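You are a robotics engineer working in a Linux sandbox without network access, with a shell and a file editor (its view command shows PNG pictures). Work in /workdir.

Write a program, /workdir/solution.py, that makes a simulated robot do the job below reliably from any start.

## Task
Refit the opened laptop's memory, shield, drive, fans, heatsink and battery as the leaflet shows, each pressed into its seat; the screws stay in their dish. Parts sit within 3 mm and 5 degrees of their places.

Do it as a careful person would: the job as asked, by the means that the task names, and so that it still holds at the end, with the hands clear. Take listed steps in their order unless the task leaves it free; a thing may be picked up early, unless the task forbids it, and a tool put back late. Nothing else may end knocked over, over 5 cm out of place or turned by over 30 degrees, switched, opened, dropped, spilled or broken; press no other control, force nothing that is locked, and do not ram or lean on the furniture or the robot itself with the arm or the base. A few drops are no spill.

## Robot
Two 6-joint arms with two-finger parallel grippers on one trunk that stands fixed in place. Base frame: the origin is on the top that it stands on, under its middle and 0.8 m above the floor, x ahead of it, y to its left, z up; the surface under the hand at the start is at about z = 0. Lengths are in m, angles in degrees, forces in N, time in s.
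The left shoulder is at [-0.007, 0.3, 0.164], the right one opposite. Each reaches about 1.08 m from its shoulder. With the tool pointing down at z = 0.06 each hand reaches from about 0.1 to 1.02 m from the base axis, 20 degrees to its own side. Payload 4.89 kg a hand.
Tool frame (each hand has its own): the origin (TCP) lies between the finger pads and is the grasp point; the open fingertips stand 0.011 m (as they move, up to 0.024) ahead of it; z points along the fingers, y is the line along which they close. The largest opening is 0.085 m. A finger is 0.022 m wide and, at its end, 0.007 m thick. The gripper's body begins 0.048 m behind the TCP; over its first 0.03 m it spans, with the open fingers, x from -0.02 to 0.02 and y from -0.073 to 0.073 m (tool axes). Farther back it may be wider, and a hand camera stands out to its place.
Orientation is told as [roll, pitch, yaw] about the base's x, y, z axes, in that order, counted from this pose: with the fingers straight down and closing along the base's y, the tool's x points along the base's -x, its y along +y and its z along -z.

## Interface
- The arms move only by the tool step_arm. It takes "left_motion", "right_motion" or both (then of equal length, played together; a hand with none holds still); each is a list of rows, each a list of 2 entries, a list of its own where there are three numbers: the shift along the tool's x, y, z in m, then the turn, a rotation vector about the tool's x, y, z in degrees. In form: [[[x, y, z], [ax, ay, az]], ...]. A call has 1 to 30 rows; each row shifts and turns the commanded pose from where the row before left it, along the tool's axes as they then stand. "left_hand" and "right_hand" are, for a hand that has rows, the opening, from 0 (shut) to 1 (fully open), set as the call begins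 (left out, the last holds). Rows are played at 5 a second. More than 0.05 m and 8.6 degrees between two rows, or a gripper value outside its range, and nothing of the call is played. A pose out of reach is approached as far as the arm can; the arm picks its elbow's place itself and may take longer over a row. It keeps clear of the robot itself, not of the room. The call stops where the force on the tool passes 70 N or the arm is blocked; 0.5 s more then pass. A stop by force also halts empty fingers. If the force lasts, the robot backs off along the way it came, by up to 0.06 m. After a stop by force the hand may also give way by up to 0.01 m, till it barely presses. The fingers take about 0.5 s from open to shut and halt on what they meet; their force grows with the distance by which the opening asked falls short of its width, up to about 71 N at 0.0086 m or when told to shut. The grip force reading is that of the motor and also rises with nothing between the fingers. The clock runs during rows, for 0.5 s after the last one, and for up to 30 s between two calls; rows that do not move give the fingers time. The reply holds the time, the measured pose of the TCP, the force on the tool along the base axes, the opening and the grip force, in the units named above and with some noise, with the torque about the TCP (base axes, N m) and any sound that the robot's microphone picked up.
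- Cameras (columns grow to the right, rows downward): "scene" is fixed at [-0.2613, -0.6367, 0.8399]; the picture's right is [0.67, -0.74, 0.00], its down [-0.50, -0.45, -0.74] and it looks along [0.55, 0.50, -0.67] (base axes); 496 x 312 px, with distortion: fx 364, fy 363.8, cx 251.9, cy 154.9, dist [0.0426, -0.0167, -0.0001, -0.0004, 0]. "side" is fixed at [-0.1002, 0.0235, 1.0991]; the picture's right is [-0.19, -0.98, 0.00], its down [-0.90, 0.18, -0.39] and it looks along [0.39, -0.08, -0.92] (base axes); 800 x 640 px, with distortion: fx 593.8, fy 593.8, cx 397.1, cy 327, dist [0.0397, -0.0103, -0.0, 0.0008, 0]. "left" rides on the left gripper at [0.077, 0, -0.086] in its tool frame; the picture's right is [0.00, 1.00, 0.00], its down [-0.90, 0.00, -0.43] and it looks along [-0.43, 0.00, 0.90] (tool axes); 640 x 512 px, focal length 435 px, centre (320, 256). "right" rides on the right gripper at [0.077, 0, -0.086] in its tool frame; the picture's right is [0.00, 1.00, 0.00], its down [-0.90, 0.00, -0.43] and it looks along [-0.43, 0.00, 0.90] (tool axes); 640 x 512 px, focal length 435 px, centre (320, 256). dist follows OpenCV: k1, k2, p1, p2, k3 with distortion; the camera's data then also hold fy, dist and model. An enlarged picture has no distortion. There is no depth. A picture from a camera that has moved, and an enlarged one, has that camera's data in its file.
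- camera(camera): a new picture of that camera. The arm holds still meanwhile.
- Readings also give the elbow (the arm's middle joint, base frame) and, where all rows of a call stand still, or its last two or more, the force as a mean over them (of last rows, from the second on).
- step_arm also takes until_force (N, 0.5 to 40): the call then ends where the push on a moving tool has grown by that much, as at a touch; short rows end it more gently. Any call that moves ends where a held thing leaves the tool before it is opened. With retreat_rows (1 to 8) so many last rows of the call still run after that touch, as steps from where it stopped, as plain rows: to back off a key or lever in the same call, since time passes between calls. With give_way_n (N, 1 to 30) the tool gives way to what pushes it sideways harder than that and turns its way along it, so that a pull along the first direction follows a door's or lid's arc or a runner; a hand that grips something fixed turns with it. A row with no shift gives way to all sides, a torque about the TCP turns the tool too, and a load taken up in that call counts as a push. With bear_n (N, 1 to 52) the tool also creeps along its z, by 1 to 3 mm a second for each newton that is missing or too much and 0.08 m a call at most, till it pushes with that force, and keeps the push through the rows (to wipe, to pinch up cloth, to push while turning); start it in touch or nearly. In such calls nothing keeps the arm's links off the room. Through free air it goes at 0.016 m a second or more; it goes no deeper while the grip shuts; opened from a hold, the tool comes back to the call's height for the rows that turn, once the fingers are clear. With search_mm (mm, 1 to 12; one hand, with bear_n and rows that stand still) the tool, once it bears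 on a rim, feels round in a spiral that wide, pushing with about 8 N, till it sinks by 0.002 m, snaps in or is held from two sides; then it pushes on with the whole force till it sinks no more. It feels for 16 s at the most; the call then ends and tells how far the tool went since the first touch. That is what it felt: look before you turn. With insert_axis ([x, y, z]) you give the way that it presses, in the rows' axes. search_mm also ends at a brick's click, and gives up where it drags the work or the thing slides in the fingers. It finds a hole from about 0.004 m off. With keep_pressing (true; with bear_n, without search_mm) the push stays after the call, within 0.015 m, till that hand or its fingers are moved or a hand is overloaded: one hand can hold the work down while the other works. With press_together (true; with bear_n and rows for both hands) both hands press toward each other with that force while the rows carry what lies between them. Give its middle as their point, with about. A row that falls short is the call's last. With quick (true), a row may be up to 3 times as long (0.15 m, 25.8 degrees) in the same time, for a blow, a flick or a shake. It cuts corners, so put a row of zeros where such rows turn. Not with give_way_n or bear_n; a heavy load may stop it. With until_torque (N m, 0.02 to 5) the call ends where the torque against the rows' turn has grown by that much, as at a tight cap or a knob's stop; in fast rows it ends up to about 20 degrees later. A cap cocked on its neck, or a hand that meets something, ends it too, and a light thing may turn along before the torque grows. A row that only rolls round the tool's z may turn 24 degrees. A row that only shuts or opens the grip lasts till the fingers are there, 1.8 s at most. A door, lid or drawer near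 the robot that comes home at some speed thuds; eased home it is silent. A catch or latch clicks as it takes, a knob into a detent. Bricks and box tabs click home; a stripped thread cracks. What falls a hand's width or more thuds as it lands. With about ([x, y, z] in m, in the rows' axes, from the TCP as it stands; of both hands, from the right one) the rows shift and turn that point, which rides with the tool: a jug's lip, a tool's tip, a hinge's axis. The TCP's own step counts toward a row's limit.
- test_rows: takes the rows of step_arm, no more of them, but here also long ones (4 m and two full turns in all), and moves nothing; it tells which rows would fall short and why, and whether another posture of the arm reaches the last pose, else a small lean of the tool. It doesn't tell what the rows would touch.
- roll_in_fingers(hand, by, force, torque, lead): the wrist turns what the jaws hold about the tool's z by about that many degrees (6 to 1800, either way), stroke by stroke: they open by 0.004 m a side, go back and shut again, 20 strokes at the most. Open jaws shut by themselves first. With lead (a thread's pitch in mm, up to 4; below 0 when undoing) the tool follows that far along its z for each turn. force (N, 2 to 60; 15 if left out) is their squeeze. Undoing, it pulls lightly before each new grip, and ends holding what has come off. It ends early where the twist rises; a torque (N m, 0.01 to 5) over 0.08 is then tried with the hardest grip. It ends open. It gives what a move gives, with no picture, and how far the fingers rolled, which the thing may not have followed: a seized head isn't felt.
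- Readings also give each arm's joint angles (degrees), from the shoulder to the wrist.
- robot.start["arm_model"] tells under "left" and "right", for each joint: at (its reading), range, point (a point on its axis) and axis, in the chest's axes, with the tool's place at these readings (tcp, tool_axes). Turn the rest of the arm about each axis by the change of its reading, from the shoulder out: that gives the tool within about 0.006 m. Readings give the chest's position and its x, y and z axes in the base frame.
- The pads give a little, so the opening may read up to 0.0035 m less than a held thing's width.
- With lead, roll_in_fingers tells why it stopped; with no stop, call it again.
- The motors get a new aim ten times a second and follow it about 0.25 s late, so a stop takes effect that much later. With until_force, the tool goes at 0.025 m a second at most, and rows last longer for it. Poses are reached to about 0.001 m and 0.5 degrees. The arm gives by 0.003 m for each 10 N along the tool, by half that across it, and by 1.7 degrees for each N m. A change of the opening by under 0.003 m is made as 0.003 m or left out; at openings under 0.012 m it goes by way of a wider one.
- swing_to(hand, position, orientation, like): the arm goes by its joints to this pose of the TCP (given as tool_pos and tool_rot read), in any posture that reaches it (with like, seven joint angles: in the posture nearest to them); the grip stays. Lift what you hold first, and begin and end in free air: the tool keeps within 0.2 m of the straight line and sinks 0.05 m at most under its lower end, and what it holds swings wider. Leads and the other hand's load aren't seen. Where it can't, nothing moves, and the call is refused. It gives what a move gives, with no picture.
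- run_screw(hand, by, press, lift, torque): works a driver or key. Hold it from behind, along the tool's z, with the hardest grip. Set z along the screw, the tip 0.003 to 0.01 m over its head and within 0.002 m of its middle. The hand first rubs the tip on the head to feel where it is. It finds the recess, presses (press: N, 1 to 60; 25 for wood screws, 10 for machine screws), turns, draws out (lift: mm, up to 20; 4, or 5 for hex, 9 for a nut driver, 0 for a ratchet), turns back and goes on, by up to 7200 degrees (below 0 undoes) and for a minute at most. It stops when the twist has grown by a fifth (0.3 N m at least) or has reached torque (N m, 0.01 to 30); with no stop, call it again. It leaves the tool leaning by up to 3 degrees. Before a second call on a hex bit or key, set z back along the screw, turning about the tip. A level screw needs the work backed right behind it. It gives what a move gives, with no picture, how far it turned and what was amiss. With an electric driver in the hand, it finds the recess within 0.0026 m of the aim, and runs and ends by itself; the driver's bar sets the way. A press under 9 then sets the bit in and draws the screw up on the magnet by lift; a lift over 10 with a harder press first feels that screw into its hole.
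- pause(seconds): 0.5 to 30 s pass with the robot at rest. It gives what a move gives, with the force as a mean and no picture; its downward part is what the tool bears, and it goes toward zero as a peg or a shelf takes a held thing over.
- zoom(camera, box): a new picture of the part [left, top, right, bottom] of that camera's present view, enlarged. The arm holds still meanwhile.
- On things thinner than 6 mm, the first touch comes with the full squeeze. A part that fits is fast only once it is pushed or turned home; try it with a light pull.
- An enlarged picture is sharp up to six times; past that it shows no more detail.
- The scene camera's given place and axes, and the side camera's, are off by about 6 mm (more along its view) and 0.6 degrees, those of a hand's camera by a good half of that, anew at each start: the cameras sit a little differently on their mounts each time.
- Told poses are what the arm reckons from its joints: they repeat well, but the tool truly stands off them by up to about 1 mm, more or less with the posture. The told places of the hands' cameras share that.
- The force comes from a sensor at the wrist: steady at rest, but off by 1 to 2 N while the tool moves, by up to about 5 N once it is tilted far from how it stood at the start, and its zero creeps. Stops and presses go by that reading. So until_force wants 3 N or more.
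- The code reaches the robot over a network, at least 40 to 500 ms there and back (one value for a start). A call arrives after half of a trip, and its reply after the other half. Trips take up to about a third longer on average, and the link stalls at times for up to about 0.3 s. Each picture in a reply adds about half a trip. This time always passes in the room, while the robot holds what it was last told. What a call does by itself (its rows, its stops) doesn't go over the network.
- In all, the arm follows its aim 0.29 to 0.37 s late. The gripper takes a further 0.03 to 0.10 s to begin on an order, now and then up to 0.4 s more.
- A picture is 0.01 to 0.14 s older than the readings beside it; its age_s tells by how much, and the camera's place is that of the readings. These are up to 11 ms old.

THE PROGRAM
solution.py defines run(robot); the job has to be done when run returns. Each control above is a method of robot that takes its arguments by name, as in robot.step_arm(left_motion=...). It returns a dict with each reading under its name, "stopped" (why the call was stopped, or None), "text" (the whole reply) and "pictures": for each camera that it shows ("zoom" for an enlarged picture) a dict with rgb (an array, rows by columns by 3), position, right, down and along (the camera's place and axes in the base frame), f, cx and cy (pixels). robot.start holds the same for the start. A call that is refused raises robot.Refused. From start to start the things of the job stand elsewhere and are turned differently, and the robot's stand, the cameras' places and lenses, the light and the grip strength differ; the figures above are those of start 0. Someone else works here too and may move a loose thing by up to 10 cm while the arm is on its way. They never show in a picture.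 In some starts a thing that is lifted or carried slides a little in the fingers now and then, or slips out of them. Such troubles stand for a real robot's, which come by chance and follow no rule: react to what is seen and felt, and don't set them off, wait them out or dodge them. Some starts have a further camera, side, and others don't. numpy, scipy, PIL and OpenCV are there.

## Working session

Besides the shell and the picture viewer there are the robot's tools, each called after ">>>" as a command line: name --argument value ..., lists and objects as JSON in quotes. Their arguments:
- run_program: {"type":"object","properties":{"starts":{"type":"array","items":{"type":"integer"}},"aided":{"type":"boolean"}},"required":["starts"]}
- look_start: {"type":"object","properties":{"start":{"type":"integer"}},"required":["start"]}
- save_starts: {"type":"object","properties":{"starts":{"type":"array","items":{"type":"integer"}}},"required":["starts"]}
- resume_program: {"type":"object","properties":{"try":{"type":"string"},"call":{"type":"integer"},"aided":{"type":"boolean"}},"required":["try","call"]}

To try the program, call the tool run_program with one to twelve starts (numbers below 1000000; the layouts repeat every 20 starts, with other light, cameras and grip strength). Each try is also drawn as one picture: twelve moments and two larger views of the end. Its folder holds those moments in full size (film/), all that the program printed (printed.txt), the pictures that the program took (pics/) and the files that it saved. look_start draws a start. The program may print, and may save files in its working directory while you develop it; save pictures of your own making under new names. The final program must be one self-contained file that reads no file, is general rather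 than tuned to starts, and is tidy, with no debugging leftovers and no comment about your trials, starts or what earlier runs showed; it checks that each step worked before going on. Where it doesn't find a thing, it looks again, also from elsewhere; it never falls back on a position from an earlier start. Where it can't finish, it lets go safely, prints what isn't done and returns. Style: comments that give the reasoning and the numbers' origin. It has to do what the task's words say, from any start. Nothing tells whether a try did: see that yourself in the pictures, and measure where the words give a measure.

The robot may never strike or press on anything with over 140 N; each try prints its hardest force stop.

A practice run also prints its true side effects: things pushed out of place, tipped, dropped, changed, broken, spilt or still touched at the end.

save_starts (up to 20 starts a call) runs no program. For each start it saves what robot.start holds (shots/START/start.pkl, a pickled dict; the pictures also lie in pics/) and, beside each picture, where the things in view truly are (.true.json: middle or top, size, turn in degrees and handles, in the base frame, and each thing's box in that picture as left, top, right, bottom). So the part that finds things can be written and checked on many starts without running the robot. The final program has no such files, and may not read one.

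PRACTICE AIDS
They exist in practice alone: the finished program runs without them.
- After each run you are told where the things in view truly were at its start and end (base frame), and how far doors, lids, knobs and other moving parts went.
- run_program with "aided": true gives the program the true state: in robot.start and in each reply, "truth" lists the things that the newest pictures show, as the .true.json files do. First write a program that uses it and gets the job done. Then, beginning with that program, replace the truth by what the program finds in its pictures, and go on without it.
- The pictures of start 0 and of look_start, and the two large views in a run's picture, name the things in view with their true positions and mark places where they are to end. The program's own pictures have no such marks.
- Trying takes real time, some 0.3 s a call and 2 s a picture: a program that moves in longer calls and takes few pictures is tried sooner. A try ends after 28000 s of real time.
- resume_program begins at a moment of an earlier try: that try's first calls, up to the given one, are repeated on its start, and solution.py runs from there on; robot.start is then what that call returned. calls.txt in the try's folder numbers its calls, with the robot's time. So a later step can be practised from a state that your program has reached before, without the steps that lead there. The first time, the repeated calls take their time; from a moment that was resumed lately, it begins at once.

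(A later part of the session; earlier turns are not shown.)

```bash
cd /workdir && wc -l src/* && cat src/a_head.py
```

```text
   99 src/a_head.py
   45 src/b_draw0.py
  106 src/b_draw1.py
  175 src/c_vision.py
  250 src/d_arm.py
  657 src/e_job.py
  165 src/m0.py
  111 src/z_dev.py
 1608 total
"""Refits an opened laptop's memory, drive, shield, fans, heatsink and battery, in the leaflet's order.

Each thing is known by a drawing of its edges, which is searched for in the hand cameras' pictures and then fitted to
them. A part is taken by its edges, sighted in the hand together with the laptop, set down, and pressed with the
fingertips until it snaps in. After every action it is looked at again, and where it then lies decides the next one;
so a part that was moved, slipped or caught on an edge is dealt with like any other.
"""
import collections
import contextlib
import itertools
import re

import cv2
import numpy as np
from scipy import fft
from scipy.optimize import least_squares
from scipy.spatial.transform import Rotation

MM = 0.001
UP = np.array([0., 0., 1.])


class Trouble(Exception):
    """A step did not work; the message says how."""


class Slip(Trouble):
    """The robot ended a move because what it held seemed to leave the fingers."""


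class Short(Trouble):
    """The arm fell short of a pose that it cannot take."""


class Lost(Trouble):
    """A thing does not show anywhere on the bench."""


# ---------------------------------------------------------------- poses (4 x 4, metres, degrees)

def frame(position=(0, 0, 0), turn=(0, 0, 0)):
    """The pose with this origin, turned by this rotation vector."""
    pose = np.eye(4)
    pose[:3, :3] = Rotation.from_rotvec(turn, degrees=True).as_matrix()
    pose[:3, 3] = position
    return pose


def level(position, yaw=0.):
    return frame(position, UP * yaw)


def leaning(position, yaw, lean, roll=0.):
    """A pose from the angles in which the robot tells its tool's orientation."""
    return frame(position, Rotation.from_euler('xyz', [roll, lean, yaw], degrees=True).as_rotvec(degrees=True))


def raised(pose, height):
    return frame(UP * height) @ pose


def inverse(pose):
    return np.linalg.inv(pose)


def carry(pose, points):
    return np.asarray(points, float) @ pose[:3, :3].T + pose[:3, 3]


def turn_of(pose):
    return Rotation.from_matrix(pose[:3, :3]).as_rotvec(degrees=True)


def yaw_of(pose):
    return np.degrees(np.arctan2(pose[1, 0], pose[0, 0]))


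def tilt_of(pose):
    return np.degrees(np.arccos(min(1., pose[2, 2])))


def flat(pose):
    return level(pose[:3, 3], yaw_of(pose))


def steadied(pose):
    """A measured pose, without a tilt so small that it may be the measurement's own."""
    return pose if tilt_of(pose) > 1.5 else flat(pose)


def wrap(angle):
    return (angle + 180) % 360 - 180


def tip_ahead(width):
    """How far the fingertips stand ahead of the TCP: they swing on 55 mm links (24 mm shut, 11 mm open)."""
    return np.sqrt(0.055 ** 2 - (width / 2 - 0.006) ** 2) - 0.0307
```

```bash
cd /workdir && cat src/d_arm.py
```

```text
# ---------------------------------------------------------------- the arms
# A hand's frame is its tool frame turned half round y: z points up the fingers, and yaw 0, lean 0 is straight down.

TO_TOOL = np.array([-1, 1, -1])
STILL = [[0, 0, 0], [0, 0, 0]]
OPEN, FINGER = 0.085, 0.022  # the widest opening, and a finger's breadth
TOUCH = 3.5  # N, just over the force reading's error in motion
CAMERA = np.array([-0.077, 0, 0.086])  # the hand camera's place in the hand's frame
UPPER_ARM, FOREARM = 0.425, 0.392  # from the arm model
SHORTEST, LONGEST = 0.166, 0.79  # from shoulder to wrist: the elbow folds to 164 degrees, and is not to be stretched
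BERTH = 0.1  # the robot keeps a hand's camera and knuckles this far from the middle of a column or shoulder
PARKED = 165  # heading of the idle arm: 5 degrees short of its stop, with its shoulder turned away from the bench
# A shelf hangs over the bench from this x and z on; the wrist's joints are 0.06 m thick round their middles.
SHELF, ROOM = np.array([0.5, 0.48]), 0.08
CLEAR = 0.09  # TCP height at which the empty fingers pass over everything on the bench


def between(start, end, least=1):
    """At least so many poses up to the end, no farther apart than a row may step (0.05 m, 8.6 degrees)."""
    step = inverse(start) @ end
    count = max(least, int(max(np.linalg.norm(step[:3, 3]) / 0.045, np.linalg.norm(turn_of(step)) / 8)) + 1)
    return [start @ frame(step[:3, 3] * share, turn_of(step) * share) for share in np.linspace(0, 1, count + 1)[1:]]


class Link:
    """The line to the robot: its latest readings, and every sound so far."""

    def __init__(self, robot):
        self.robot, self.now, self.sounds = robot, robot.start, []

    def call(self, name, **arguments):
        try:
            reply = getattr(self.robot, name)(**arguments)
        except self.robot.Refused as refusal:
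            raise Trouble(f'{name} was refused: {refusal}') from refusal
        self.now = {**self.now, **reply}
        for text in reply['text'].splitlines():
            if text.startswith('heard'):
                self.sounds += re.findall('snap|pop', text)
        return reply


class Arm:
    def __init__(self, link, name):
        self.link, self.name = link, name
        self.side = 1 if name == 'left' else -1
        start = link.robot.start
        bases = {hand: np.add(start['chest position'], model['point'][0]) for hand, model in start['arm_model'].items()}
        self.base, self.other_base = bases[name], bases['right' if name == 'left' else 'left']
        self.mount, self.calibrated = np.eye(4), False

    def read(self, what):
        return self.link.now[f'{self.name}_{what}']

    @property
    def pose(self):
        return leaning(self.read('tool_pos'), *self.read('tool_rot')[::-1])

    @property
    def width(self):
        return self.read('grip_width')

    @property
    def tip(self):
        return carry(self.pose, -UP * tip_ahead(self.width))

    def look(self):
        picture = self.link.call('camera', camera=self.name)['pictures'][self.name]
        return View(picture, self.mount, self.pose, self.width)

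    def posture(self, pose):
        """What a pose needs: the heading of the arm's plane, the span from shoulder to wrist, and room by the shelf.

        From the arm model: the wrist is 0.242 m up the hand, 0.134 m beside the arm's plane, on a 0.1 m link.
        """
        wrist = carry(pose, UP * 0.242) - self.base
        heading = np.arctan2(wrist[1], wrist[0]) + self.side * np.arcsin(min(1, 0.134 / np.hypot(*wrist[:2])))
        ahead = np.array([np.cos(heading), np.sin(heading), 0])
        link = np.cross(np.cross(UP, ahead), pose[:3, 2])
        bend = wrist - 0.1 * link / np.linalg.norm(link)
        reach = ahead * (bend @ ahead) + UP * bend[2]
        span = np.linalg.norm(reach)
        along = np.clip((UPPER_ARM ** 2 - FOREARM ** 2 + span ** 2) / (2 * span), 0, UPPER_ARM)
        elbow = (along * reach + np.sqrt(UPPER_ARM ** 2 - along ** 2) * np.cross(reach, np.cross(UP, ahead))) / span
        joints = self.base + np.vstack([wrist, bend, np.linspace(elbow, reach, 7)])
        room = np.linalg.norm(np.maximum(SHELF - joints[:, ::2], 0), axis=1).min()
        return np.degrees(heading), span if bend @ ahead > 0.05 else 0., room

    def crowded(self, pose, width, margin=0.):
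        """The base of the arm whose column or shoulder, 0.138 m to its side, the hand would come too close to."""
        hand = carry(pose, [CAMERA, (0, 0.03 + width / 2, 0.05), (0, -0.03 - width / 2, 0.05)])
        for base, bearing in ((self.base, self.posture(pose)[0] - 90 * self.side),
                              (self.other_base, (90 - PARKED) * self.side)):
            body = np.linspace([base, base], [base * [1, 1, 0], carry(level(base, bearing), (0.138, 0, 0))], 8)
            if np.linalg.norm(hand[:, None] - body.reshape(-1, 3), axis=2).min() < BERTH + margin:
                return base

    def reaches(self, pose, width=OPEN):
        heading, span, room = self.posture(pose)
        return (SHORTEST + 0.004 < span < LONGEST and abs(wrap(yaw_of(pose) - heading)) < 165 and room > ROOM + 0.004
                and self.crowded(pose, width + 0.006) is None)

    def unwound(self, pose):
        """Position, yaw, lean and roll, with the yaw counted as the last joint has to turn for it."""
        roll, lean, yaw = Rotation.from_matrix(pose[:3, :3]).as_euler('xyz', degrees=True)
        heading = self.posture(pose)[0]
        return np.r_[pose[:3, 3], heading + wrap(yaw - heading), lean, roll]

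    def rows(self, rows, width=None, **options):
        """Plays the rows; gives why the robot stopped them, or None."""
        if width is not None:
            options[f'{self.name}_hand'] = float(np.clip(width / OPEN, 0, 1))
        for first in range(0, len(rows), 30):
            stopped = self.link.call('step_arm', **{f'{self.name}_motion': rows[first:first + 30]}, **options)['stopped']
            if stopped:
                return stopped

    def row(self, shift, turn=(0, 0, 0)):
        """The row for a shift and a turn along the base's axes."""
        return [(TO_TOOL * (np.asarray(step) @ self.pose[:3, :3])).tolist() for step in (shift, turn)]

    def follow(self, poses, width=None, **options):
        start = self.pose
        poses = [pose for a, b in zip([start] + poses, poses) for pose in between(a, b)]
        steps = [inverse(a) @ b for a, b in zip([start] + poses, poses)]
        rows = [[(TO_TOOL * step[:3, 3]).tolist(), (TO_TOOL * turn_of(step)).tolist()] for step in steps]
        stopped = self.rows(rows + [STILL], width, **options) or ''
        # Out of reach the arm falls short without a word, so its arrival is checked.
        if np.linalg.norm((self.pose - poses[-1])[:3, 3]) < 0.005:
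            return
        if 'left the tool' in stopped:
            raise Slip('the load shifted')
        if not stopped:
            raise Short(f'the {self.name} hand fell short')
        back = (start - self.pose)[:3, 3]
        self.shift(back * min(1, 0.03 / (np.linalg.norm(back) + MM)))
        raise Trouble(f'the {self.name} hand did not arrive: {stopped}')

    def ease(self, pose, width, margin):
        """Shifts a pose, a millimetre at a time, until the shelf, the robot's body and the arm's length allow it."""
        for _ in range(300):
            _, span, room = self.posture(pose)
            base = self.base if span < SHORTEST else self.crowded(pose, width, margin)
            if room < ROOM:
                way = np.array([-1., 0, -1])
            elif base is not None:
                way = (pose[:3, 3] - base) * [1, 1, 0]
            elif span > LONGEST + 0.015:
                way = (self.base - pose[:3, 3]) * [1, 1, 0]
            else:
                break
            pose = frame(MM * way / np.linalg.norm(way)) @ pose
        return pose

    def way_to(self, goal, width, stride, margin):
        """Poses as nearly in line as the arm allows; away from both ends they give its body a margin more."""
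        start, end = self.unwound(self.pose), self.unwound(goal)
        count = max(np.linalg.norm((end - start)[:3]) / stride, np.linalg.norm((end - start)[3:]) / (200 * stride))
        steps = np.linspace(start, end, int(count) + 2)[1:]
        from_ends = np.linalg.norm(steps[:, None, :2] - [start[:2], end[:2]], axis=2).min(1)
        return [self.ease(leaning(step[:3], *step[3:]), width, np.clip(distance - 0.02, 0, margin))
                for step, distance in zip(steps, from_ends)]

    def move(self, goal, width=None, stride=0.03, **options):
        """Where the robot will not go the close way round itself, a wider one is tried."""
        try:
            self.follow(self.way_to(goal, width or self.width, stride, 0.02), width, **options)
        except Short:
            self.follow(self.way_to(goal, width or self.width, stride, 0.06), width, **options)

    def travel(self, goal, height, width=None, stride=0.03):
        """Up, across with the TCP at least this high, and down; the fingers change their opening up there."""
        for pose in self.pose, goal:
            if pose[2, 3] < height - 0.005:
                self.move(raised(pose, height - pose[2, 3]), width if pose is goal else None, stride)
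        self.move(goal, width, stride)

    def settle(self, goal):
        """The last millimetres: the arm takes aims in whole millimetres and half degrees, so only those are asked."""
        for _ in range(4):
            shift = np.round((goal - self.pose)[:3, 3] / (1.05 * MM)) * MM
            turn = np.round(turn_of(goal @ inverse(self.pose)) / 0.55) * 0.5
            if not (shift.any() or turn.any()):
                return
            self.rows([self.row(shift, turn), STILL])

    def descend(self, goal):
        """To a pose close over something: in line with it first, then down; gives whether a touch ended that early."""
        above = raised(goal, self.pose[2, 3] - goal[2, 3])
        if np.linalg.norm((above - self.pose)[:2, 3]) > 0.002 or np.linalg.norm(turn_of(above @ inverse(self.pose))) > 1:
            self.move(above, stride=0.006)
        touched = self.lower(self.pose[2, 3] - goal[2, 3], 0.003)
        if not touched:
            self.settle(goal)
        return touched

    def shift(self, way, stride=0.01, width=None, **options):
        count = int(np.linalg.norm(way) / stride) + 1
        return self.rows([self.row(np.divide(way, count))] * count, width, **options)

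    def lower(self, depth, stride=0.001):
        """Straight down by whole millimetres; gives whether it touched something on the way."""
        return depth > 0.5 * MM and bool(self.shift(-UP * round(depth, 3), stride, until_force=TOUCH))

    def bearing(self, force):
        """The options with which rows keep up a downward push."""
        return {'bear_n': force, 'insert_axis': self.row(-UP)[0]}

    def push(self, force):
        """Under load the arm spreads outward with 0.3 of the force; giving way keeps that from dragging the work."""
        self.rows([STILL] * 8, give_way_n=2, **self.bearing(force))

    def fingers(self, width):
        return self.rows([STILL] * 3, width)

    def around(self, radius, bearing, height=0.28):
        return level(carry(level(self.base * [1, 1, 0], bearing), (radius, 0, height)), bearing)

    def swing(self, bearing):
        """Round its own base on a tight circle, which stays in front of the shelf and above the bench's things."""
        start = np.degrees(np.arctan2(*(self.pose[:2, 3] - self.base[:2])[::-1]))
        height = max(self.pose[2, 3], 0.12)
        self.travel(self.around(0.3, start, height), height, OPEN)
        self.move(self.around(0.3, start))
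        self.follow([self.around(0.3, step) for step in np.linspace(start, bearing, int(abs(bearing - start) / 7) + 2)[1:]])

    def park(self):
        """Out to its side, so that the other arm can work right up to this one's base."""
        self.swing(125 * self.side)
        self.move(self.around(0.45, (PARKED - 17) * self.side))  # at this radius the arm heads 17 degrees farther round

    def unpark(self):
        self.move(self.around(0.3, 125 * self.side))
        self.swing(0)

    def draw_back(self):
        """Away from the shelf, level, and outward so that the hands do not meet."""
        back = self.pose[0, 3] - 0.32
        if back > 0:
            self.shift(np.array([-back, 0.4 * back * self.side, 0]), 0.03)

    def lookouts(self, point, distance, yaws, leans):
        """The poses in reach from which the point shows above the fingers."""
        poses = [leaning((0, 0, 0), yaw, lean) for lean in leans for yaw in yaws]
        for pose in poses:
            # The upper middle of the picture lies 14 degrees ahead of the fingers' direction.
            pose[:3, 3] = point - carry(pose, CAMERA + distance * np.array([0.24, 0, -0.97]))
        return [pose for pose in poses if self.reaches(pose)]
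```

```bash
cd /workdir && sed -n 1,330p src/e_job.py
```

```text
# ---------------------------------------------------------------- the parts
# Outlines alone fit look-alikes too (a blue module, a black drive, the shield's own bed), and fit either way round.
# These tests tell them apart; each ratio lies between what the thing itself gives and what they give.

def green_with_label(colours):
    red, green, blue = np.median(colours(-10, -6, -25, 25), 0)
    label, chip = colours(-1, 5, 20, 26), colours(-1, 5, -27, -21)
    return green > 1.1 * max(red, blue) and label.mean() > 1.1 * chip.mean()


def teal_with_contacts(colours):
    red, green, blue = np.median(colours(-4, 4, -25, 25), 0)
    return min(green, blue) > 1.3 * red and np.median(colours(-8, 8, 38.3, 38.8)[:, 0]) > 1.5 * red


def plain_with_mark(colours):
    lid = colours(-16, -2, -30, 30).mean(1)
    mark, around = colours(3, 7, -8.5, -5.5), colours(-1, 11, -13, -1)
    return lid.std() < 0.15 * lid.mean() and np.median(mark) < 0.95 * np.median(around)


def brown_plate(colours):
    plate, hub = np.median(colours(-42, -28, -12, 12), 0), np.median(colours(-7, 7, -7, 7), 0)
    return plate[0] / plate[2] > 1.17 * hub[0] / hub[2]  # against the grey hub, which shares the light's colour


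def black_plate(colours):
    return not brown_plate(colours)


def dark_with_label(colours):
    body = [np.median(colours(-25, 25, y, y + 5)) for y in (-139, -90, 134)]  # beyond and before the label, other end
    return np.median(colours(-12, 12, -127, -97)) > 2 * max(body)


class Grip:
    """A way to take a part: x, y (mm) and yaw of the hand on it, the width between the pads, and the least lean."""

    def __init__(self, x, y, yaw, width, lean=0, least_overlap=3):
        self.pose, self.width, self.lean = level((x * MM, y * MM, -OVERLAP), yaw), width * MM, lean
        self.opening = min(self.width + 0.007, OPEN)
        # Upright fingers ride up over an edge under 3 mm; leaning ones reach down with a corner, which bites.
        self.least_overlap = (1.2 if lean else least_overlap) * MM

    def hold(self, turn, lean):
        """The hand's pose in the part's frame, turned half round or not, and leaning about the closing line."""
        # The strip in which a leaning pad meets the part is centred on the grip.
        strip = np.sign(lean) * min(FINGER, OVERLAP / np.tan(np.radians(abs(lean) or 1))) / 2
        return self.pose @ level((0, 0, 0), turn) @ frame((strip, 0, 0)) @ on_tips(lean, self.width)


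def board_grips(length, breadth):
    """By its ends, for which its seat has room; lying flat on something, with leaning fingers wherever they fit."""
    return [Grip(0, 0, 0, length), Grip(0, 0, 90, breadth, LEAN), Grip(0, 0, 0, length, LEAN),
            *(Grip(0, side * length / 4, 90, breadth, LEAN) for side in (-1, 1))]


def grips_along(x, y, yaw, width, shift, least_overlap=3):
    """One grip, then the same with leaning fingers, and shifted either way along the gripped edges."""
    way = np.array([np.cos(np.radians(yaw)), np.sin(np.radians(yaw))])
    return [Grip(*(x, y) + side * shift * way, yaw, width, lean, least_overlap)
            for lean in (0, LEAN) for side in (0, -1, 1)]


class Part:
    """Lengths are given in mm.

    seat: x, y, z and yaw of the part in the laptop, once it has snapped in. grips: in the order of trying.
    squeeze: how much narrower than the part the jaws are asked to be, at about 7 N a millimetre.
    release: the height over the seat at which the fingertips are just clear of what stands beside it.
    middle: where to push it home. ends: the right and the left one, if they have slots of their own.
    carry: the height of its top on the way. slides: near its seat there is little room to grip it again.
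    way: the offsets from its seat through which it goes in, if not straight down. hover: the height over the first
    of them, or over the release, from which on its far ends may touch.
    """

    def __init__(self, name, drawing, test, seat, grips, release=0, middle=(0, 0, 0), ends=(),
                 squeeze=2.8, carry=52, slides=False, way=None, hover=5):
        self.name, self.drawing, self.test, self.grips, self.slides = name, drawing, test, grips, slides
        self.seat = level(np.multiply(seat[:3], MM), seat[3])
        self.way = way or [frame(UP * release * MM)]
        self.squeeze, self.hover, self.carry = np.multiply((squeeze, hover, carry), MM)
        self.middle, self.ends = np.multiply(middle, MM), np.reshape(ends, (-1, 3)) * MM
        # How it lies when it leans on the laptop's rim or on a rest, with one edge 14 mm higher than the other.
        breadth, length = np.degrees(np.arcsin(0.014 / np.ptp(drawing.outline, axis=0)[:2]))
        self.slants = [frame(turn=np.multiply(side, turn)) for turn in ((length, 0, 0), (0, breadth, 0)) for side in (-1, 1)]

    def miss(self, offset):
        """How far an offset from its seat puts its worst corner aside."""
        return np.linalg.norm((carry(offset, self.drawing.outline) - self.drawing.outline)[:, :2], axis=1).max()

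    def caught(self, offset):
        """For each end, whether an offset from its seat puts it on top of something instead of in its slot."""
        return (carry(offset, self.ends) - self.ends)[:, 2] > CAUGHT

    def looks_right(self, view, pose):
        return self.test is None or self.test(lambda *patch: view.colours(pose, *patch))


def on_tips(lean, width):
    """The pose of a leaning hand whose fingertips' lowest edge is at the origin."""
    return frame(turn=(0, lean, 0)) @ frame((-np.sign(lean) * FINGER / 2, 0, tip_ahead(width)))


def tipped(x, y, z, tilt, yaw=0.):
    """An offset (mm, degrees) of the heatsink from its seat, turned about its left fin so that its right end is up."""
    return frame((x * MM, y * MM + 0.17, z * MM), (-tilt, 0, yaw)) @ frame((0, -0.17, 0))


# The heatsink's fins go between the fans and the side walls, with less play than the arm's aim is good to.
THREADING = [
    # Something overhangs the place of the left fin's front corner. So that fin goes down along the wall 7 mm farther
    # back, is held to the floor by the spring of its pipe, and is slid forward under it.
    tipped(-7, 0.7, 0, 2.5), tipped(-7, 0.7, -2, 2.5), tipped(0.5, 0.7, -2, 2.5, -0.3),
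    # The right fin is set on the edge of its fan and drawn toward the wall, so that it drops in as it passes its slot.
    tipped(0.6, 0.7, 0, 0.6, -0.25), tipped(0.6, -0.4, 0, 0.6, -0.25), tipped(0.6, 0.2, 0, 0.65, -0.25)]

OVERLAP = 0.0043  # of the fingertips below a part's top: its rest is 5 mm down
LEAN = 16  # degrees, from which on the fingers' corners hold a 2 mm board that lies flat
PROUD, CAUGHT = 0.001, 0.0023  # a part that has not snapped in stands 1.1 mm higher, one caught on an edge 2.5 or more

FANS = [Part('brown fan', BROWN_FAN, brown_plate, (-16.2, 119.2, 14, 0.9), grips_along(-6.2, -2.7, 1.2, 69.3, 7),
             release=1, middle=(-28, 0, 0)),
        Part('black fan', BLACK_FAN, black_plate, (-17.6, -115.5, 14, 0.1), grips_along(-6.2, 2.3, -1.5, 70.8, 7),
             release=1, middle=(-28, 0, 0))]

# In the leaflet's order. Seats: screw holes over their bosses, the rest as the leaflet's view from above has them.
PARTS = [
    Part('memory', MEMORY, green_with_label, (-72.9, 29.9, 12.1, 0.2), board_grips(67.2, 30),
         release=4, middle=(2, 0, 0.9), slides=True),
    Part('drive', DRIVE, teal_with_contacts, (-111.1, -4.3, 12.8, 0.2), board_grips(80, 21.8),
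         release=5.5, middle=(3, 0, 0), slides=True),
    Part('shield', SHIELD, plain_with_mark, (-74.9, 29.9, 14.4, 0), board_grips(74, 41.8), release=2, slides=True),
    *FANS,
    Part('heatsink', HEATSINK, None, (-37.7, -1.5, 14.1, 0.07), grips_along(-44.1, -86, 90.6, 16, 8, least_overlap=1.5),
         middle=(12.5, 5, 0.2), ends=[(18, -161, 0.3), (18, 165, 0.3)], squeeze=6, hover=9, way=THREADING),
    # The battery passes over an antenna lead that stands 50 mm high.
    Part('battery', BATTERY, dark_with_label, (72.8, -3.1, 14.7, 0), grips_along(0, 0, -90, 62, 25),
         release=6, squeeze=5, carry=68, slides=True),
]


# ---------------------------------------------------------------- finding things

LIKELY = 0.45  # share of fitting edges worth a closer look: clutter gives about 0.4, the thing itself 0.55 to 1


class Bench:
    """What is known of the laptop and the parts, and the means to look for them."""

    def __init__(self, robot):
        self.link = Link(robot)
        self.arms = [Arm(self.link, 'left'), Arm(self.link, 'right')]
        self.laptop = None
        self.places = {}  # where each part was last seen
        self.seated = {}  # where each fitted part sits in the laptop
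        self.overviews = collections.deque(maxlen=6)  # the latest wide pictures of the bench
        self.covered = set()  # the strips of the bench that have been looked at
        self.tried = set()  # the grips that failed where the part now lies

    def use(self, arm):
        if arm is not self.arm:
            self.arm.park()
            self.arm = arm
            arm.unpark()

    def covers(self, laptop):
        return [(part.drawing, laptop @ pose) for part, pose in self.seated.items()]

    def look_from(self, pose):
        self.arm.travel(pose, CLEAR, OPEN)
        return self.arm.look()

    def close_views(self, point, distance):
        """Two pictures of a point, if possible from ways 20 degrees apart, which tells its height to 0.3 mm."""
        poses = self.arm.lookouts(point, distance, (-25, 25, 0, -55, 55), (4, 12, -4, 20, -12, 28, -20, -28))
        if not poses:
            return []
        eyes = [carry(pose, CAMERA) for pose in poses]
        apart = np.minimum(np.linalg.norm(eyes - eyes[0], axis=1), distance * np.radians(20))
        return [self.look_from(poses[0]), self.look_from(poses[apart.argmax()])]

    def overview(self, arm, y, x=0.3, lean=12):
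        """A picture of half a metre of the bench, if that arm can take it."""
        pose = leaning((x, y, 0.3), 0, lean)
        if arm.reaches(pose):
            self.use(arm)
            self.overviews.append(self.look_from(pose))
            self.covered.add((arm, y, x, lean))
            yield self.overviews[-1]

    def wide_views(self, last):
        """Pictures in which to search: round where a thing was last, those at hand, then the whole bench anew."""
        at_hand = list(self.overviews)
        slants = (0.3, 12), (0.3, -8), (0.24, 22)  # x and lean for the bench's middle, its back and its front
        if last is not None:
            for slant in slants:
                yield from self.overview(self.arm, last[1, 3], *slant)
        yield from reversed(at_hand)
        left, right = self.arms
        strips = [(left, -0.3), (left, 0.2), (left, 0.5), (left, 0.8), (left, -0.05), (right, -0.55), (right, -0.8)]
        for slant in slants:
            for strip in sorted(strips, key=lambda strip: strip + slant in self.covered):
                yield from self.overview(*strip, *slant)

    def spot_laptop(self, view):
        for start in view.anywhere(LAPTOP, 0, 2):
            pose, share = fit(LAPTOP, start, [view], self.covers(start), play=(0.006, 1.5), whole=0.3)
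            if share > LIKELY:
                return pose

    def spot_part(self, part, view):
        if part in view.searched:
            return None
        view.searched.add(part)
        starts = [start @ level((0, 0, 0), turn) for start in view.anywhere(part.drawing, 0.015, 6) for turn in (0, 180)]
        found = [fit(part.drawing, start, [view], play=(0.006, 3), whole=0.8) for start in starts]
        found = [(pose, share) for pose, share in found if share > LIKELY and part.looks_right(view, pose)]
        return max(found, key=lambda item: item[1])[0] if found else None

    def find_laptop(self):
        last = self.laptop
        if last is None or not self.calibrate(last):
            guesses = (self.spot_laptop(view) for view in self.wide_views(last))
            if not any(self.calibrate(guess) for guess in guesses if guess is not None):
                raise Lost('the laptop is nowhere to be seen')

    def calibrate(self, guess):
        """Measures the laptop and how the camera sits on the hand: it lies flat, in one place, in every view."""
        arm, sightings = self.arm, []
        poses = [pose for yaw in (-70, 0, 70, -35, 35) for pose in
                 arm.lookouts(carry(guess, (-0.02, 0, 0.01)), 0.25, [yaw], (12, 20, 28, 4, -4, -12, -20))[:1]]
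        for view in map(self.look_from, poses[:3]):
            seen, share = locate(LAPTOP, guess, [view], 0.02, 4, self.covers(guess), play=(0.005, 1))
            if share > LIKELY:
                sightings.append((view.told, inverse(view.camera) @ seen))
        if len(sightings) < 3:
            return False
        corners = np.array([(x, y, 0.01) for x in (-0.08, 0.06) for y in (-0.1, 0.1)])

        def posed(x):
            return frame(x[:3] * MM, x[3:6]), level(guess[:3, 3] * [1, 1, 0] + x[6:9] * MM, yaw_of(guess) + x[9])

        def gaps(x):
            mount, laptop = posed(x)
            return np.ravel([carry(told @ mount @ seen, corners) - carry(laptop, corners) for told, seen in sightings])

        # The mount is good to about 4 mm and 0.4 degrees, a sighting to 0.4 mm, the bench's height to 0.2 mm.
        x = least_squares(lambda x: np.r_[gaps(x) / (0.4 * MM), x[:3] / 4, x[3:6] / 0.4, x[8] / 0.2], np.zeros(10)).x
        if abs(gaps(x)).max() > 0.002:  # it was moved between the pictures
            return False
        arm.mount[:], self.laptop = posed(x)
        arm.calibrated = True
        return True

    def sight_laptop(self, views, covers):
        """Follows the loose laptop over a few millimetres; gives whether these pictures show it there."""
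        pose, share = locate(LAPTOP, self.laptop, views, 0.006, 2, self.covers(self.laptop) + covers,
                             play=(0.0007, 0.15), whole=0.08)
        if share > LIKELY:
            self.laptop = pose
        return share > LIKELY

    def lose_laptop(self):
        self.arm.calibrated = False  # so that it is looked for afresh
        raise Trouble('the laptop is not where it was')

    def plan(self, hold, poses, width, least=0):
        """The arm, and its hold(turn, lean), that reach a part at all these poses with the least lean; or no hold."""
        options = []
        for arm, turn in itertools.product(self.arms, (0, 180)):
            for lean in (side * lean for lean in range(least, 33, 2) for side in (-1, 1)):
                hands = [steadied(pose) @ hold(turn, lean) for pose in poses]
                if all(tilt_of(hand) < 45 and arm.reaches(raised(hand, height), width)
                       for hand in hands for height in (0, 0.035, 0.07)):
                    # With the camera on the robot's side of the hand it stays clear of the leaflet.
                    behind = sum(max(0, abs(yaw_of(hand)) - 100) for hand in hands)
                    cost = abs(lean) + 6 * (arm is not self.arm) + 0.2 * behind + 5 * (turn != 0)
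                    options.append((cost, arm, hold(turn, lean)))
                    break
        return min(options, key=lambda option: option[0])[1:] if options else (self.arm, None)

    def plan_carry(self, part, pose):
        """The arm, the first untried grip and the hold with which the part can go from there to its seat."""
        for grip in (grip for grip in part.grips if grip not in self.tried):
            arm, hold = self.plan(grip.hold, [pose, self.laptop @ part.seat], grip.width + 0.005, grip.lean)
            if hold is not None:
                return arm, grip, hold
        return self.plan_touch(flat(pose), 0)[0], None, None

    def plan_touch(self, place, width):
        return self.plan(lambda turn, lean: level((0, 0, 0), turn) @ on_tips(lean, width), [place], width)

    def employ(self, arm):
        """Goes on with this arm, whose camera has to have measured the laptop."""
        self.use(arm)
        if not arm.calibrated:
            self.find_laptop()

    def confirm(self, part, guess):
        """Close pictures of the place, and the part's pose in them, or None."""
        self.employ(self.plan_carry(part, guess)[0])
        views = self.close_views(guess[:3, 3], max(0.19, 1.6 * part.drawing.size))
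        best, best_share = None, LIKELY
        # It may have dropped since: to the height of the laptop's inside and of the rests, to the bench, or in between.
        starts = [level((*guess[:2, 3], height), yaw_of(guess)) for height in (guess[2, 3], 0.015, 0.005, 0.011)]
        for start in starts[:3] + [starts[3] @ slant for slant in part.slants] if views else ():
            pose, share = locate(part.drawing, start, views, 0.015, 8, play=(0.006, 3 + tilt_of(start) / 3))
            if share > best_share and any(part.looks_right(view, pose) for view in views):
                best, best_share = pose, share
            if best_share > 0.75:
                break
        return views, best

    def find(self, part):
        """Two close pictures of the part; its pose is then in places."""
        last = self.places.get(part)
        for guess in itertools.chain([last], (self.spot_part(part, view) for view in self.wide_views(last))):
            for _ in range(2):
                if guess is None:
                    break
                views, pose = self.confirm(part, guess)
                if pose is not None:
                    self.places[part] = pose
                    return views
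                guess = self.spot_part(part, views[0]) if views else None  # it may lie just beside
        raise Lost(f'the {part.name} is nowhere to be seen')
```

```bash
cd /workdir && sed -n 331,660p src/e_job.py
```

```text
# ---------------------------------------------------------------- the job

LANE = 0.12  # from the laptop's middle: parts from behind it pass here, between the leaflet and the antenna lead
PUSHES = (10, 25, 52)  # N: push fits take up to 45, and the force reading may be 5 off
TUCK = 20  # N on a fin: enough to slip it off an edge, and it bends by no more than 3 mm
ROUNDS = 30  # of looking and acting for one part: three do without mishap, and a mishap costs about four


class Job(Bench):
    def __init__(self, robot):
        super().__init__(robot)
        self.grip = None  # the one in use
        self.taken = None  # the poses of the hand and of the part where it took what it now holds
        self.hushed = 0  # how many sounds had been heard when all parts in the laptop were last known to be fast

    def offset(self, part, pose):
        return inverse(self.laptop @ part.seat) @ pose

    def inspect(self, part):
        """Finds the part; gives two pictures of it, and its offset from its seat."""
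        self.employ(self.arm)
        views = self.find(part)
        pose = self.places[part]
        if np.linalg.norm(self.offset(part, pose)[:3, 3]) < 0.03 and not self.sight_laptop(views, [(part.drawing, pose)]):
            self.lose_laptop()
        return views, self.offset(part, pose)

    def feel(self, part):
        if abs(self.arm.width - self.grip.width) > 0.003 or self.arm.read('grasp_force') < 3:
            raise Trouble(f'the {part.name} is not between the fingers')

    def grasp(self, part, hold, views):
        """Shuts the fingers on the part; gives its pose in the hand's frame."""
        arm, grip = self.arm, self.grip
        arm.travel(raised(self.places[part] @ hold, 0.024), CLEAR, grip.opening)
        close = arm.look()
        if fit(part.drawing, self.places[part], [close])[1] < 0.5 * fit(part.drawing, self.places[part], views)[1]:
            raise Trouble(f'the {part.name} is not where it was')
        pose = self.places[part] = locate(part.drawing, self.places[part], views + [close], 0.003, 3)[0]
        goal = steadied(pose) @ hold
        # The fingertips come down as they shut. So the open ones feel for that room first, and rise by as much again.
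        advance = round(tip_ahead(grip.width) - tip_ahead(grip.opening), 3)
        if not arm.descend(raised(goal, 0.008)):
            arm.lower(0.008 + advance)
        if OVERLAP - advance - (arm.pose - goal)[2, 3] < grip.least_overlap:
            raise Trouble(f'the fingers find no room beside the {part.name}')
        if advance:
            arm.shift(UP * advance)
        arm.fingers(grip.width - part.squeeze)
        self.feel(part)
        self.taken = arm.pose, pose.copy()
        return inverse(arm.pose) @ pose

    def pick(self, part, grip, hold, views):
        """Takes the part up; gives its pose in the hand's frame."""
        self.grip = grip
        self.tried.add(grip)
        arm, held, pose = self.arm, self.grasp(part, hold, views), self.places[part]
        arm.shift(UP * 0.008, 0.002)
        self.bring(part, held, raised(pose, max(0.02, part.carry - pose[2, 3])), 0.01)
        held = self.sight_held(part, held, arm.look())
        self.tried.clear()
        return held

    def bring(self, part, held, pose, stride):
        """Moves the held part to a pose. A jolt may be taken for its loss, so the fingers are asked before giving up."""
        for _ in range(3):
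            try:
                self.arm.move(pose @ inverse(held), stride=stride)
                return
            except Slip:
                pass
            finally:
                self.places[part] = self.arm.pose @ held
                self.feel(part)
        raise Trouble(f'the {part.name} keeps shifting in the fingers')

    def sight_held(self, part, held, view):
        self.feel(part)
        hand = self.arm.pose
        pose, share = locate(part.drawing, hand @ held, [view], 0.006, 6, play=(0.0005, 0.7), whole=0.1)
        if share < 0.35:
            raise Trouble(f'the {part.name} does not show in the hand as it was taken')
        return inverse(hand) @ pose

    def sight_both(self, part, held):
        """The part's pose in the hand, and whether the laptop shows too: in one picture the arm's errors cancel."""
        view = self.arm.look()
        held = self.sight_held(part, held, view)
        return held, self.sight_laptop([view], [(part.drawing, self.arm.pose @ held)])

    def approach(self, part, held):
        """Carries the part over its seat and makes sure that the laptop is still there."""
        arm = self.arm
        start, seat = flat(arm.pose @ held), self.laptop @ part.seat
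        start[2, 3] = height = max(start[2, 3], part.carry)
        stops, (x, y, _) = [start], carry(inverse(self.laptop), start[:3, 3])
        if x > LANE:
            stops += [level(carry(self.laptop, (LANE, along, height)), yaw_of(start)) for along in (y, part.seat[1, 3])]
        # A long part makes any big turn over the laptop's middle.
        if part.drawing.size > 0.1 and abs(wrap(yaw_of(start) - yaw_of(seat))) > 15:
            stops += [level((*self.laptop[:2, 3], height), yaw_of(pose)) for pose in (start, seat)]
        over = raised(seat, height - seat[2, 3])
        for stop in stops + [over]:
            self.bring(part, held, stop, 0.02)
        held, seen = self.sight_both(part, held)
        if not seen:  # a hand that leans far looks along the laptop rather than into it
            self.bring(part, held, level((*self.laptop[:2, 3], 0.12), yaw_of(seat)), 0.02)
            held, seen = self.sight_both(part, held)
            self.bring(part, held, over, 0.02)
        if not seen:
            self.lose_laptop()
        return held

    def place(self, part, held):
        arm, held = self.arm, self.approach(part, held)
        for height, slack, tries in (part.hover + 0.007, 0.002, 2), (part.hover, 0.0009, 6):
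            for attempt in range(tries):
                goal = raised(self.laptop @ part.seat @ part.way[0], height) @ inverse(held)
                if attempt > 1:  # each approach leaves the arm up to 0.5 mm and 0.25 degrees off, anew
                    arm.move(raised(goal, 0.004) @ level((0, 0, 0), 2 * (-1) ** attempt))
                arm.descend(goal)
                held = self.sight_both(part, held)[0]
                offset = inverse(raised(self.laptop @ part.seat @ part.way[0], height)) @ arm.pose @ held
                if part.miss(offset) < slack + 0.0001 * attempt:
                    break
        if arm.lower(height + offset[2, 3]):
            arm.shift(UP * MM)  # fingertips that bear on something would catch on it as they open
        self.insert(part, held, part.way[1:])

    def insert(self, part, held, way):
        """Takes the part through these last offsets from its seat, and lets go.

        They are played in one go: aiming anew from an arm that friction has bent would overshoot when it comes free.
        """
        hands = [self.laptop @ part.seat @ offset @ inverse(held) for offset in way]
        self.places[part] = self.laptop @ part.seat
        if hands:
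            self.taken = None  # from here on it is better left than lifted out
            self.arm.follow([pose for a, b in zip([self.arm.pose] + hands, hands) for pose in between(a, b, 4) + [b, b]])
        self.let_go()

    def shuffle(self, part, grip, hold, views, offset):
        """Puts the heatsink in again without lifting it out: its left fin would hook the fan, and the laptop with it."""
        self.grip = grip
        self.tried.add(grip)
        held = self.grasp(part, hold, views)
        self.tried.clear()
        self.taken = None
        # A left fin that is in already is not drawn back, which would pull its fan loose.
        left_is_in = np.linalg.norm(carry(offset, part.ends[1]) - part.ends[1]) < CAUGHT
        # Some of the last miss sideways is the camera's own, and would come again.
        aside = frame((0, np.clip(-0.7 * offset[1, 3], -0.5 * MM, 0.5 * MM), 0))
        self.insert(part, self.sight_both(part, held)[0], [aside @ step for step in part.way[3 if left_is_in else 1:]])

    def let_go(self):
        """Opens only a little before rising: a finger that met the rim would push the loose laptop along."""
        arm, self.taken = self.arm, None
        width = arm.width + 0.003
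        for _ in range(4):
            if not arm.fingers(width):
                break
            arm.shift(UP * MM)  # a fingertip has caught on something
        if arm.pose[2, 3] < CLEAR:
            arm.shift(UP * 0.04)

    def recover(self, part):
        """After a trouble: what is still held goes back to where it was taken, and the hand comes up empty."""
        arm = self.arm
        if self.taken is not None and arm.read('grasp_force') > 3:
            hand, self.places[part] = self.taken
            with contextlib.suppress(Trouble):
                arm.travel(raised(hand, 0.01), hand[2, 3] + 0.04, stride=0.02)
            arm.lower(arm.tip[2], 0.002)
        self.let_go()

    def height(self):
        """Of the shut fingertips' lowest edge."""
        return self.arm.tip[2] - FINGER / 2 * abs(self.arm.pose[2, 0])

    def touch(self, part, spot, width=0):
        """Sets the fingertips, this far apart along the part's y, on a spot of its top."""
        place = level(carry(self.places[part], spot), yaw_of(self.places[part]))
        arm, hold = self.plan_touch(place, width)
        if hold is None:
            raise Trouble(f'neither hand reaches the {part.name}')
        self.use(arm)
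        arm.travel(raised(place @ hold, 0.02), CLEAR, width)
        if not (arm.descend(raised(place @ hold, 0.005)) or arm.lower(0.016)):
            raise Trouble(f'the {part.name} is not under the fingers')

    def slide(self, part):
        """Draws the part to its seat under the fingertips, whose rubber holds better than what it lies on."""
        self.touch(part, (0, 0, 0), min(OPEN, np.ptp(part.drawing.outline[:, 1]) - 0.022))  # spread, to turn it too
        arm = self.arm
        goal = flat(self.laptop @ part.seat) @ inverse(flat(self.places[part])) @ arm.pose
        goal[2, 3] = arm.pose[2, 3]
        arm.move(goal, stride=0.003, **arm.bearing(4))
        arm.shift(UP * 0.03, 0.005)

    def nudge(self, part, turn):
        """Drags a part that no grip takes 30 mm on: off what it leans on, or else away from the laptop's rim."""
        pose = self.places[part]
        inside = all(abs(carry(inverse(self.laptop), pose[:3, 3]))[:2] < LAPTOP.outline[:, :2].max(0))
        way = [1, 1, 0] * (pose[:3, 2] if tilt_of(pose) > 5 else (self.laptop - pose)[:3, 3] * (1 if inside else -1))
        way = carry(level((0, 0, 0), turn), 0.03 * way / np.linalg.norm(way))
        self.tried.clear()
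        self.touch(part, (0, 0, 0))
        self.arm.shift(way, 0.003, **self.arm.bearing(4))
        self.places[part] = frame(way / 2) @ pose  # it may or may not have followed
        self.arm.shift(UP * 0.03, 0.005)

    def loose(self):
        """How many parts in the laptop are not fast: the newest, less one for each snap and plus one for each pop."""
        sounds = self.link.sounds[self.hushed:]
        return 1 - sounds.count('snap') + sounds.count('pop')

    def popped(self):
        return 'pop' in self.link.sounds[self.hushed:]

    def proud(self, part, spot):
        """How high over its seated place the spot under the fingertips stands."""
        return self.height() - carry(self.laptop @ part.seat, spot)[2]

    def bear_down(self, part, spot, forces):
        """Pushes harder and harder until something snaps, and lifts the hand."""
        before, force = self.loose(), 0
        for harder in forces:
            # What is caught on an edge is not forced: if it gave way, the strained arm would strike it home.
            if self.loose() < before or (force and self.proud(part, spot) > CAUGHT):
                break
            force = harder
            self.arm.push(force)
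        # Eased off by steps: an arm that springs back all at once drags the part out of its seat again.
        for step in [step for step in (25, 10, 2) if step < force]:
            self.arm.push(step)
        self.arm.shift(UP * 0.03, 0.005)

    def press(self, part, forces):
        """Presses the part's middle; gives how proud that stood at first."""
        self.touch(part, part.middle)
        proud = self.proud(part, part.middle)
        self.bear_down(part, part.middle, forces)
        return proud

    def press_others(self, effort, allowed):
        """A pop does not tell which part came loose, so they are pressed in turn until no more than allowed are."""
        for other in sorted(self.seated, key=lambda other: other not in FANS):  # the fans come loose most easily
            if self.loose() > allowed and self.popped() and (other in FANS or effort == 3):
                self.places[other] = self.laptop @ self.seated[other]
                self.press(other, PUSHES[:effort])

    def fasten(self, part, offset):
        """Presses the part in, and again those that it has levered out; gives whether all of them are fast."""
        for end in part.ends[part.caught(offset)]:
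            self.touch(part, end)
            self.bear_down(part, end, [TUCK])
        for effort in range(1, 4):
            heard = len(self.link.sounds)
            self.press_others(effort, 1)
            if self.loose() > 0 or effort == 1:
                proud = self.press(part, PUSHES)
                if proud > PROUD and self.loose() > 0 and len(self.link.sounds) == heard:
                    return False
                self.press_others(effort, 0)
            if self.loose() <= 0:
                return True
            if len(self.link.sounds) == heard and (effort == 3 or not self.popped()):
                return True  # all is down and takes the full push in silence: a snap went unheard
        return False

    def refit(self, part):
        """Looks, does what the part's place calls for, and looks again, until it is fast in its seat."""
        fast, pressed, slides, shuffles, searches = False, False, 0, 0, 0
        turns = itertools.cycle((0, 70, -70))
        self.tried.clear()
        for _ in range(ROUNDS):
            try:
                views, offset = self.inspect(part)
                miss = part.miss(offset)
                if fast and miss < 0.003:
                    self.seated[part], self.hushed = part.seat @ offset, len(self.link.sounds)
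                    return
                arm, grip, hold = self.plan_carry(part, self.places[part])
                # Seats draw a part in from 2 mm. A right fin that is caught is pressed only if it won't drop in.
                ready = miss < (0.002 if self.loose() > 0 else 0.003) and (shuffles > 2 or not part.caught(offset)[:1].any())
                fast = False
                if ready and not pressed:
                    fast, pressed = self.fasten(part, offset), True
                elif miss < 0.012 and part.slides and slides < 3:
                    pressed, slides = False, slides + 1
                    self.slide(part)
                elif grip is None:
                    self.nudge(part, next(turns))
                elif arm is not self.arm:
                    continue  # the next look is the other hand's
                elif miss < 0.008 and len(part.ends):
                    pressed, shuffles = False, shuffles + 1
                    self.shuffle(part, grip, hold, views, offset)
                else:
                    pressed, slides = False, 0
                    self.place(part, self.pick(part, grip, hold, views))
            except Trouble as trouble:
                print(f'{part.name}: {trouble}')
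                with contextlib.suppress(Trouble):
                    self.recover(part)
                searches += isinstance(trouble, Lost)
                if searches == 2:
                    raise
        raise Trouble(f'the {part.name} does not go into its seat')

    def begin(self):
        """The left arm works first; the right one makes room."""
        for arm in self.arms:
            arm.draw_back()
        self.arms[1].park()


def run(robot):
    job = Job(robot)
    try:
        job.begin()
        for part in PARTS:
            job.refit(part)
        print('All parts are refitted.')
    except Trouble as trouble:  # each step has let go and raised the hand before it gives up
        print(f'Stopped: {trouble}. Not refitted:', ', '.join(part.name for part in PARTS if part not in job.seated))
```

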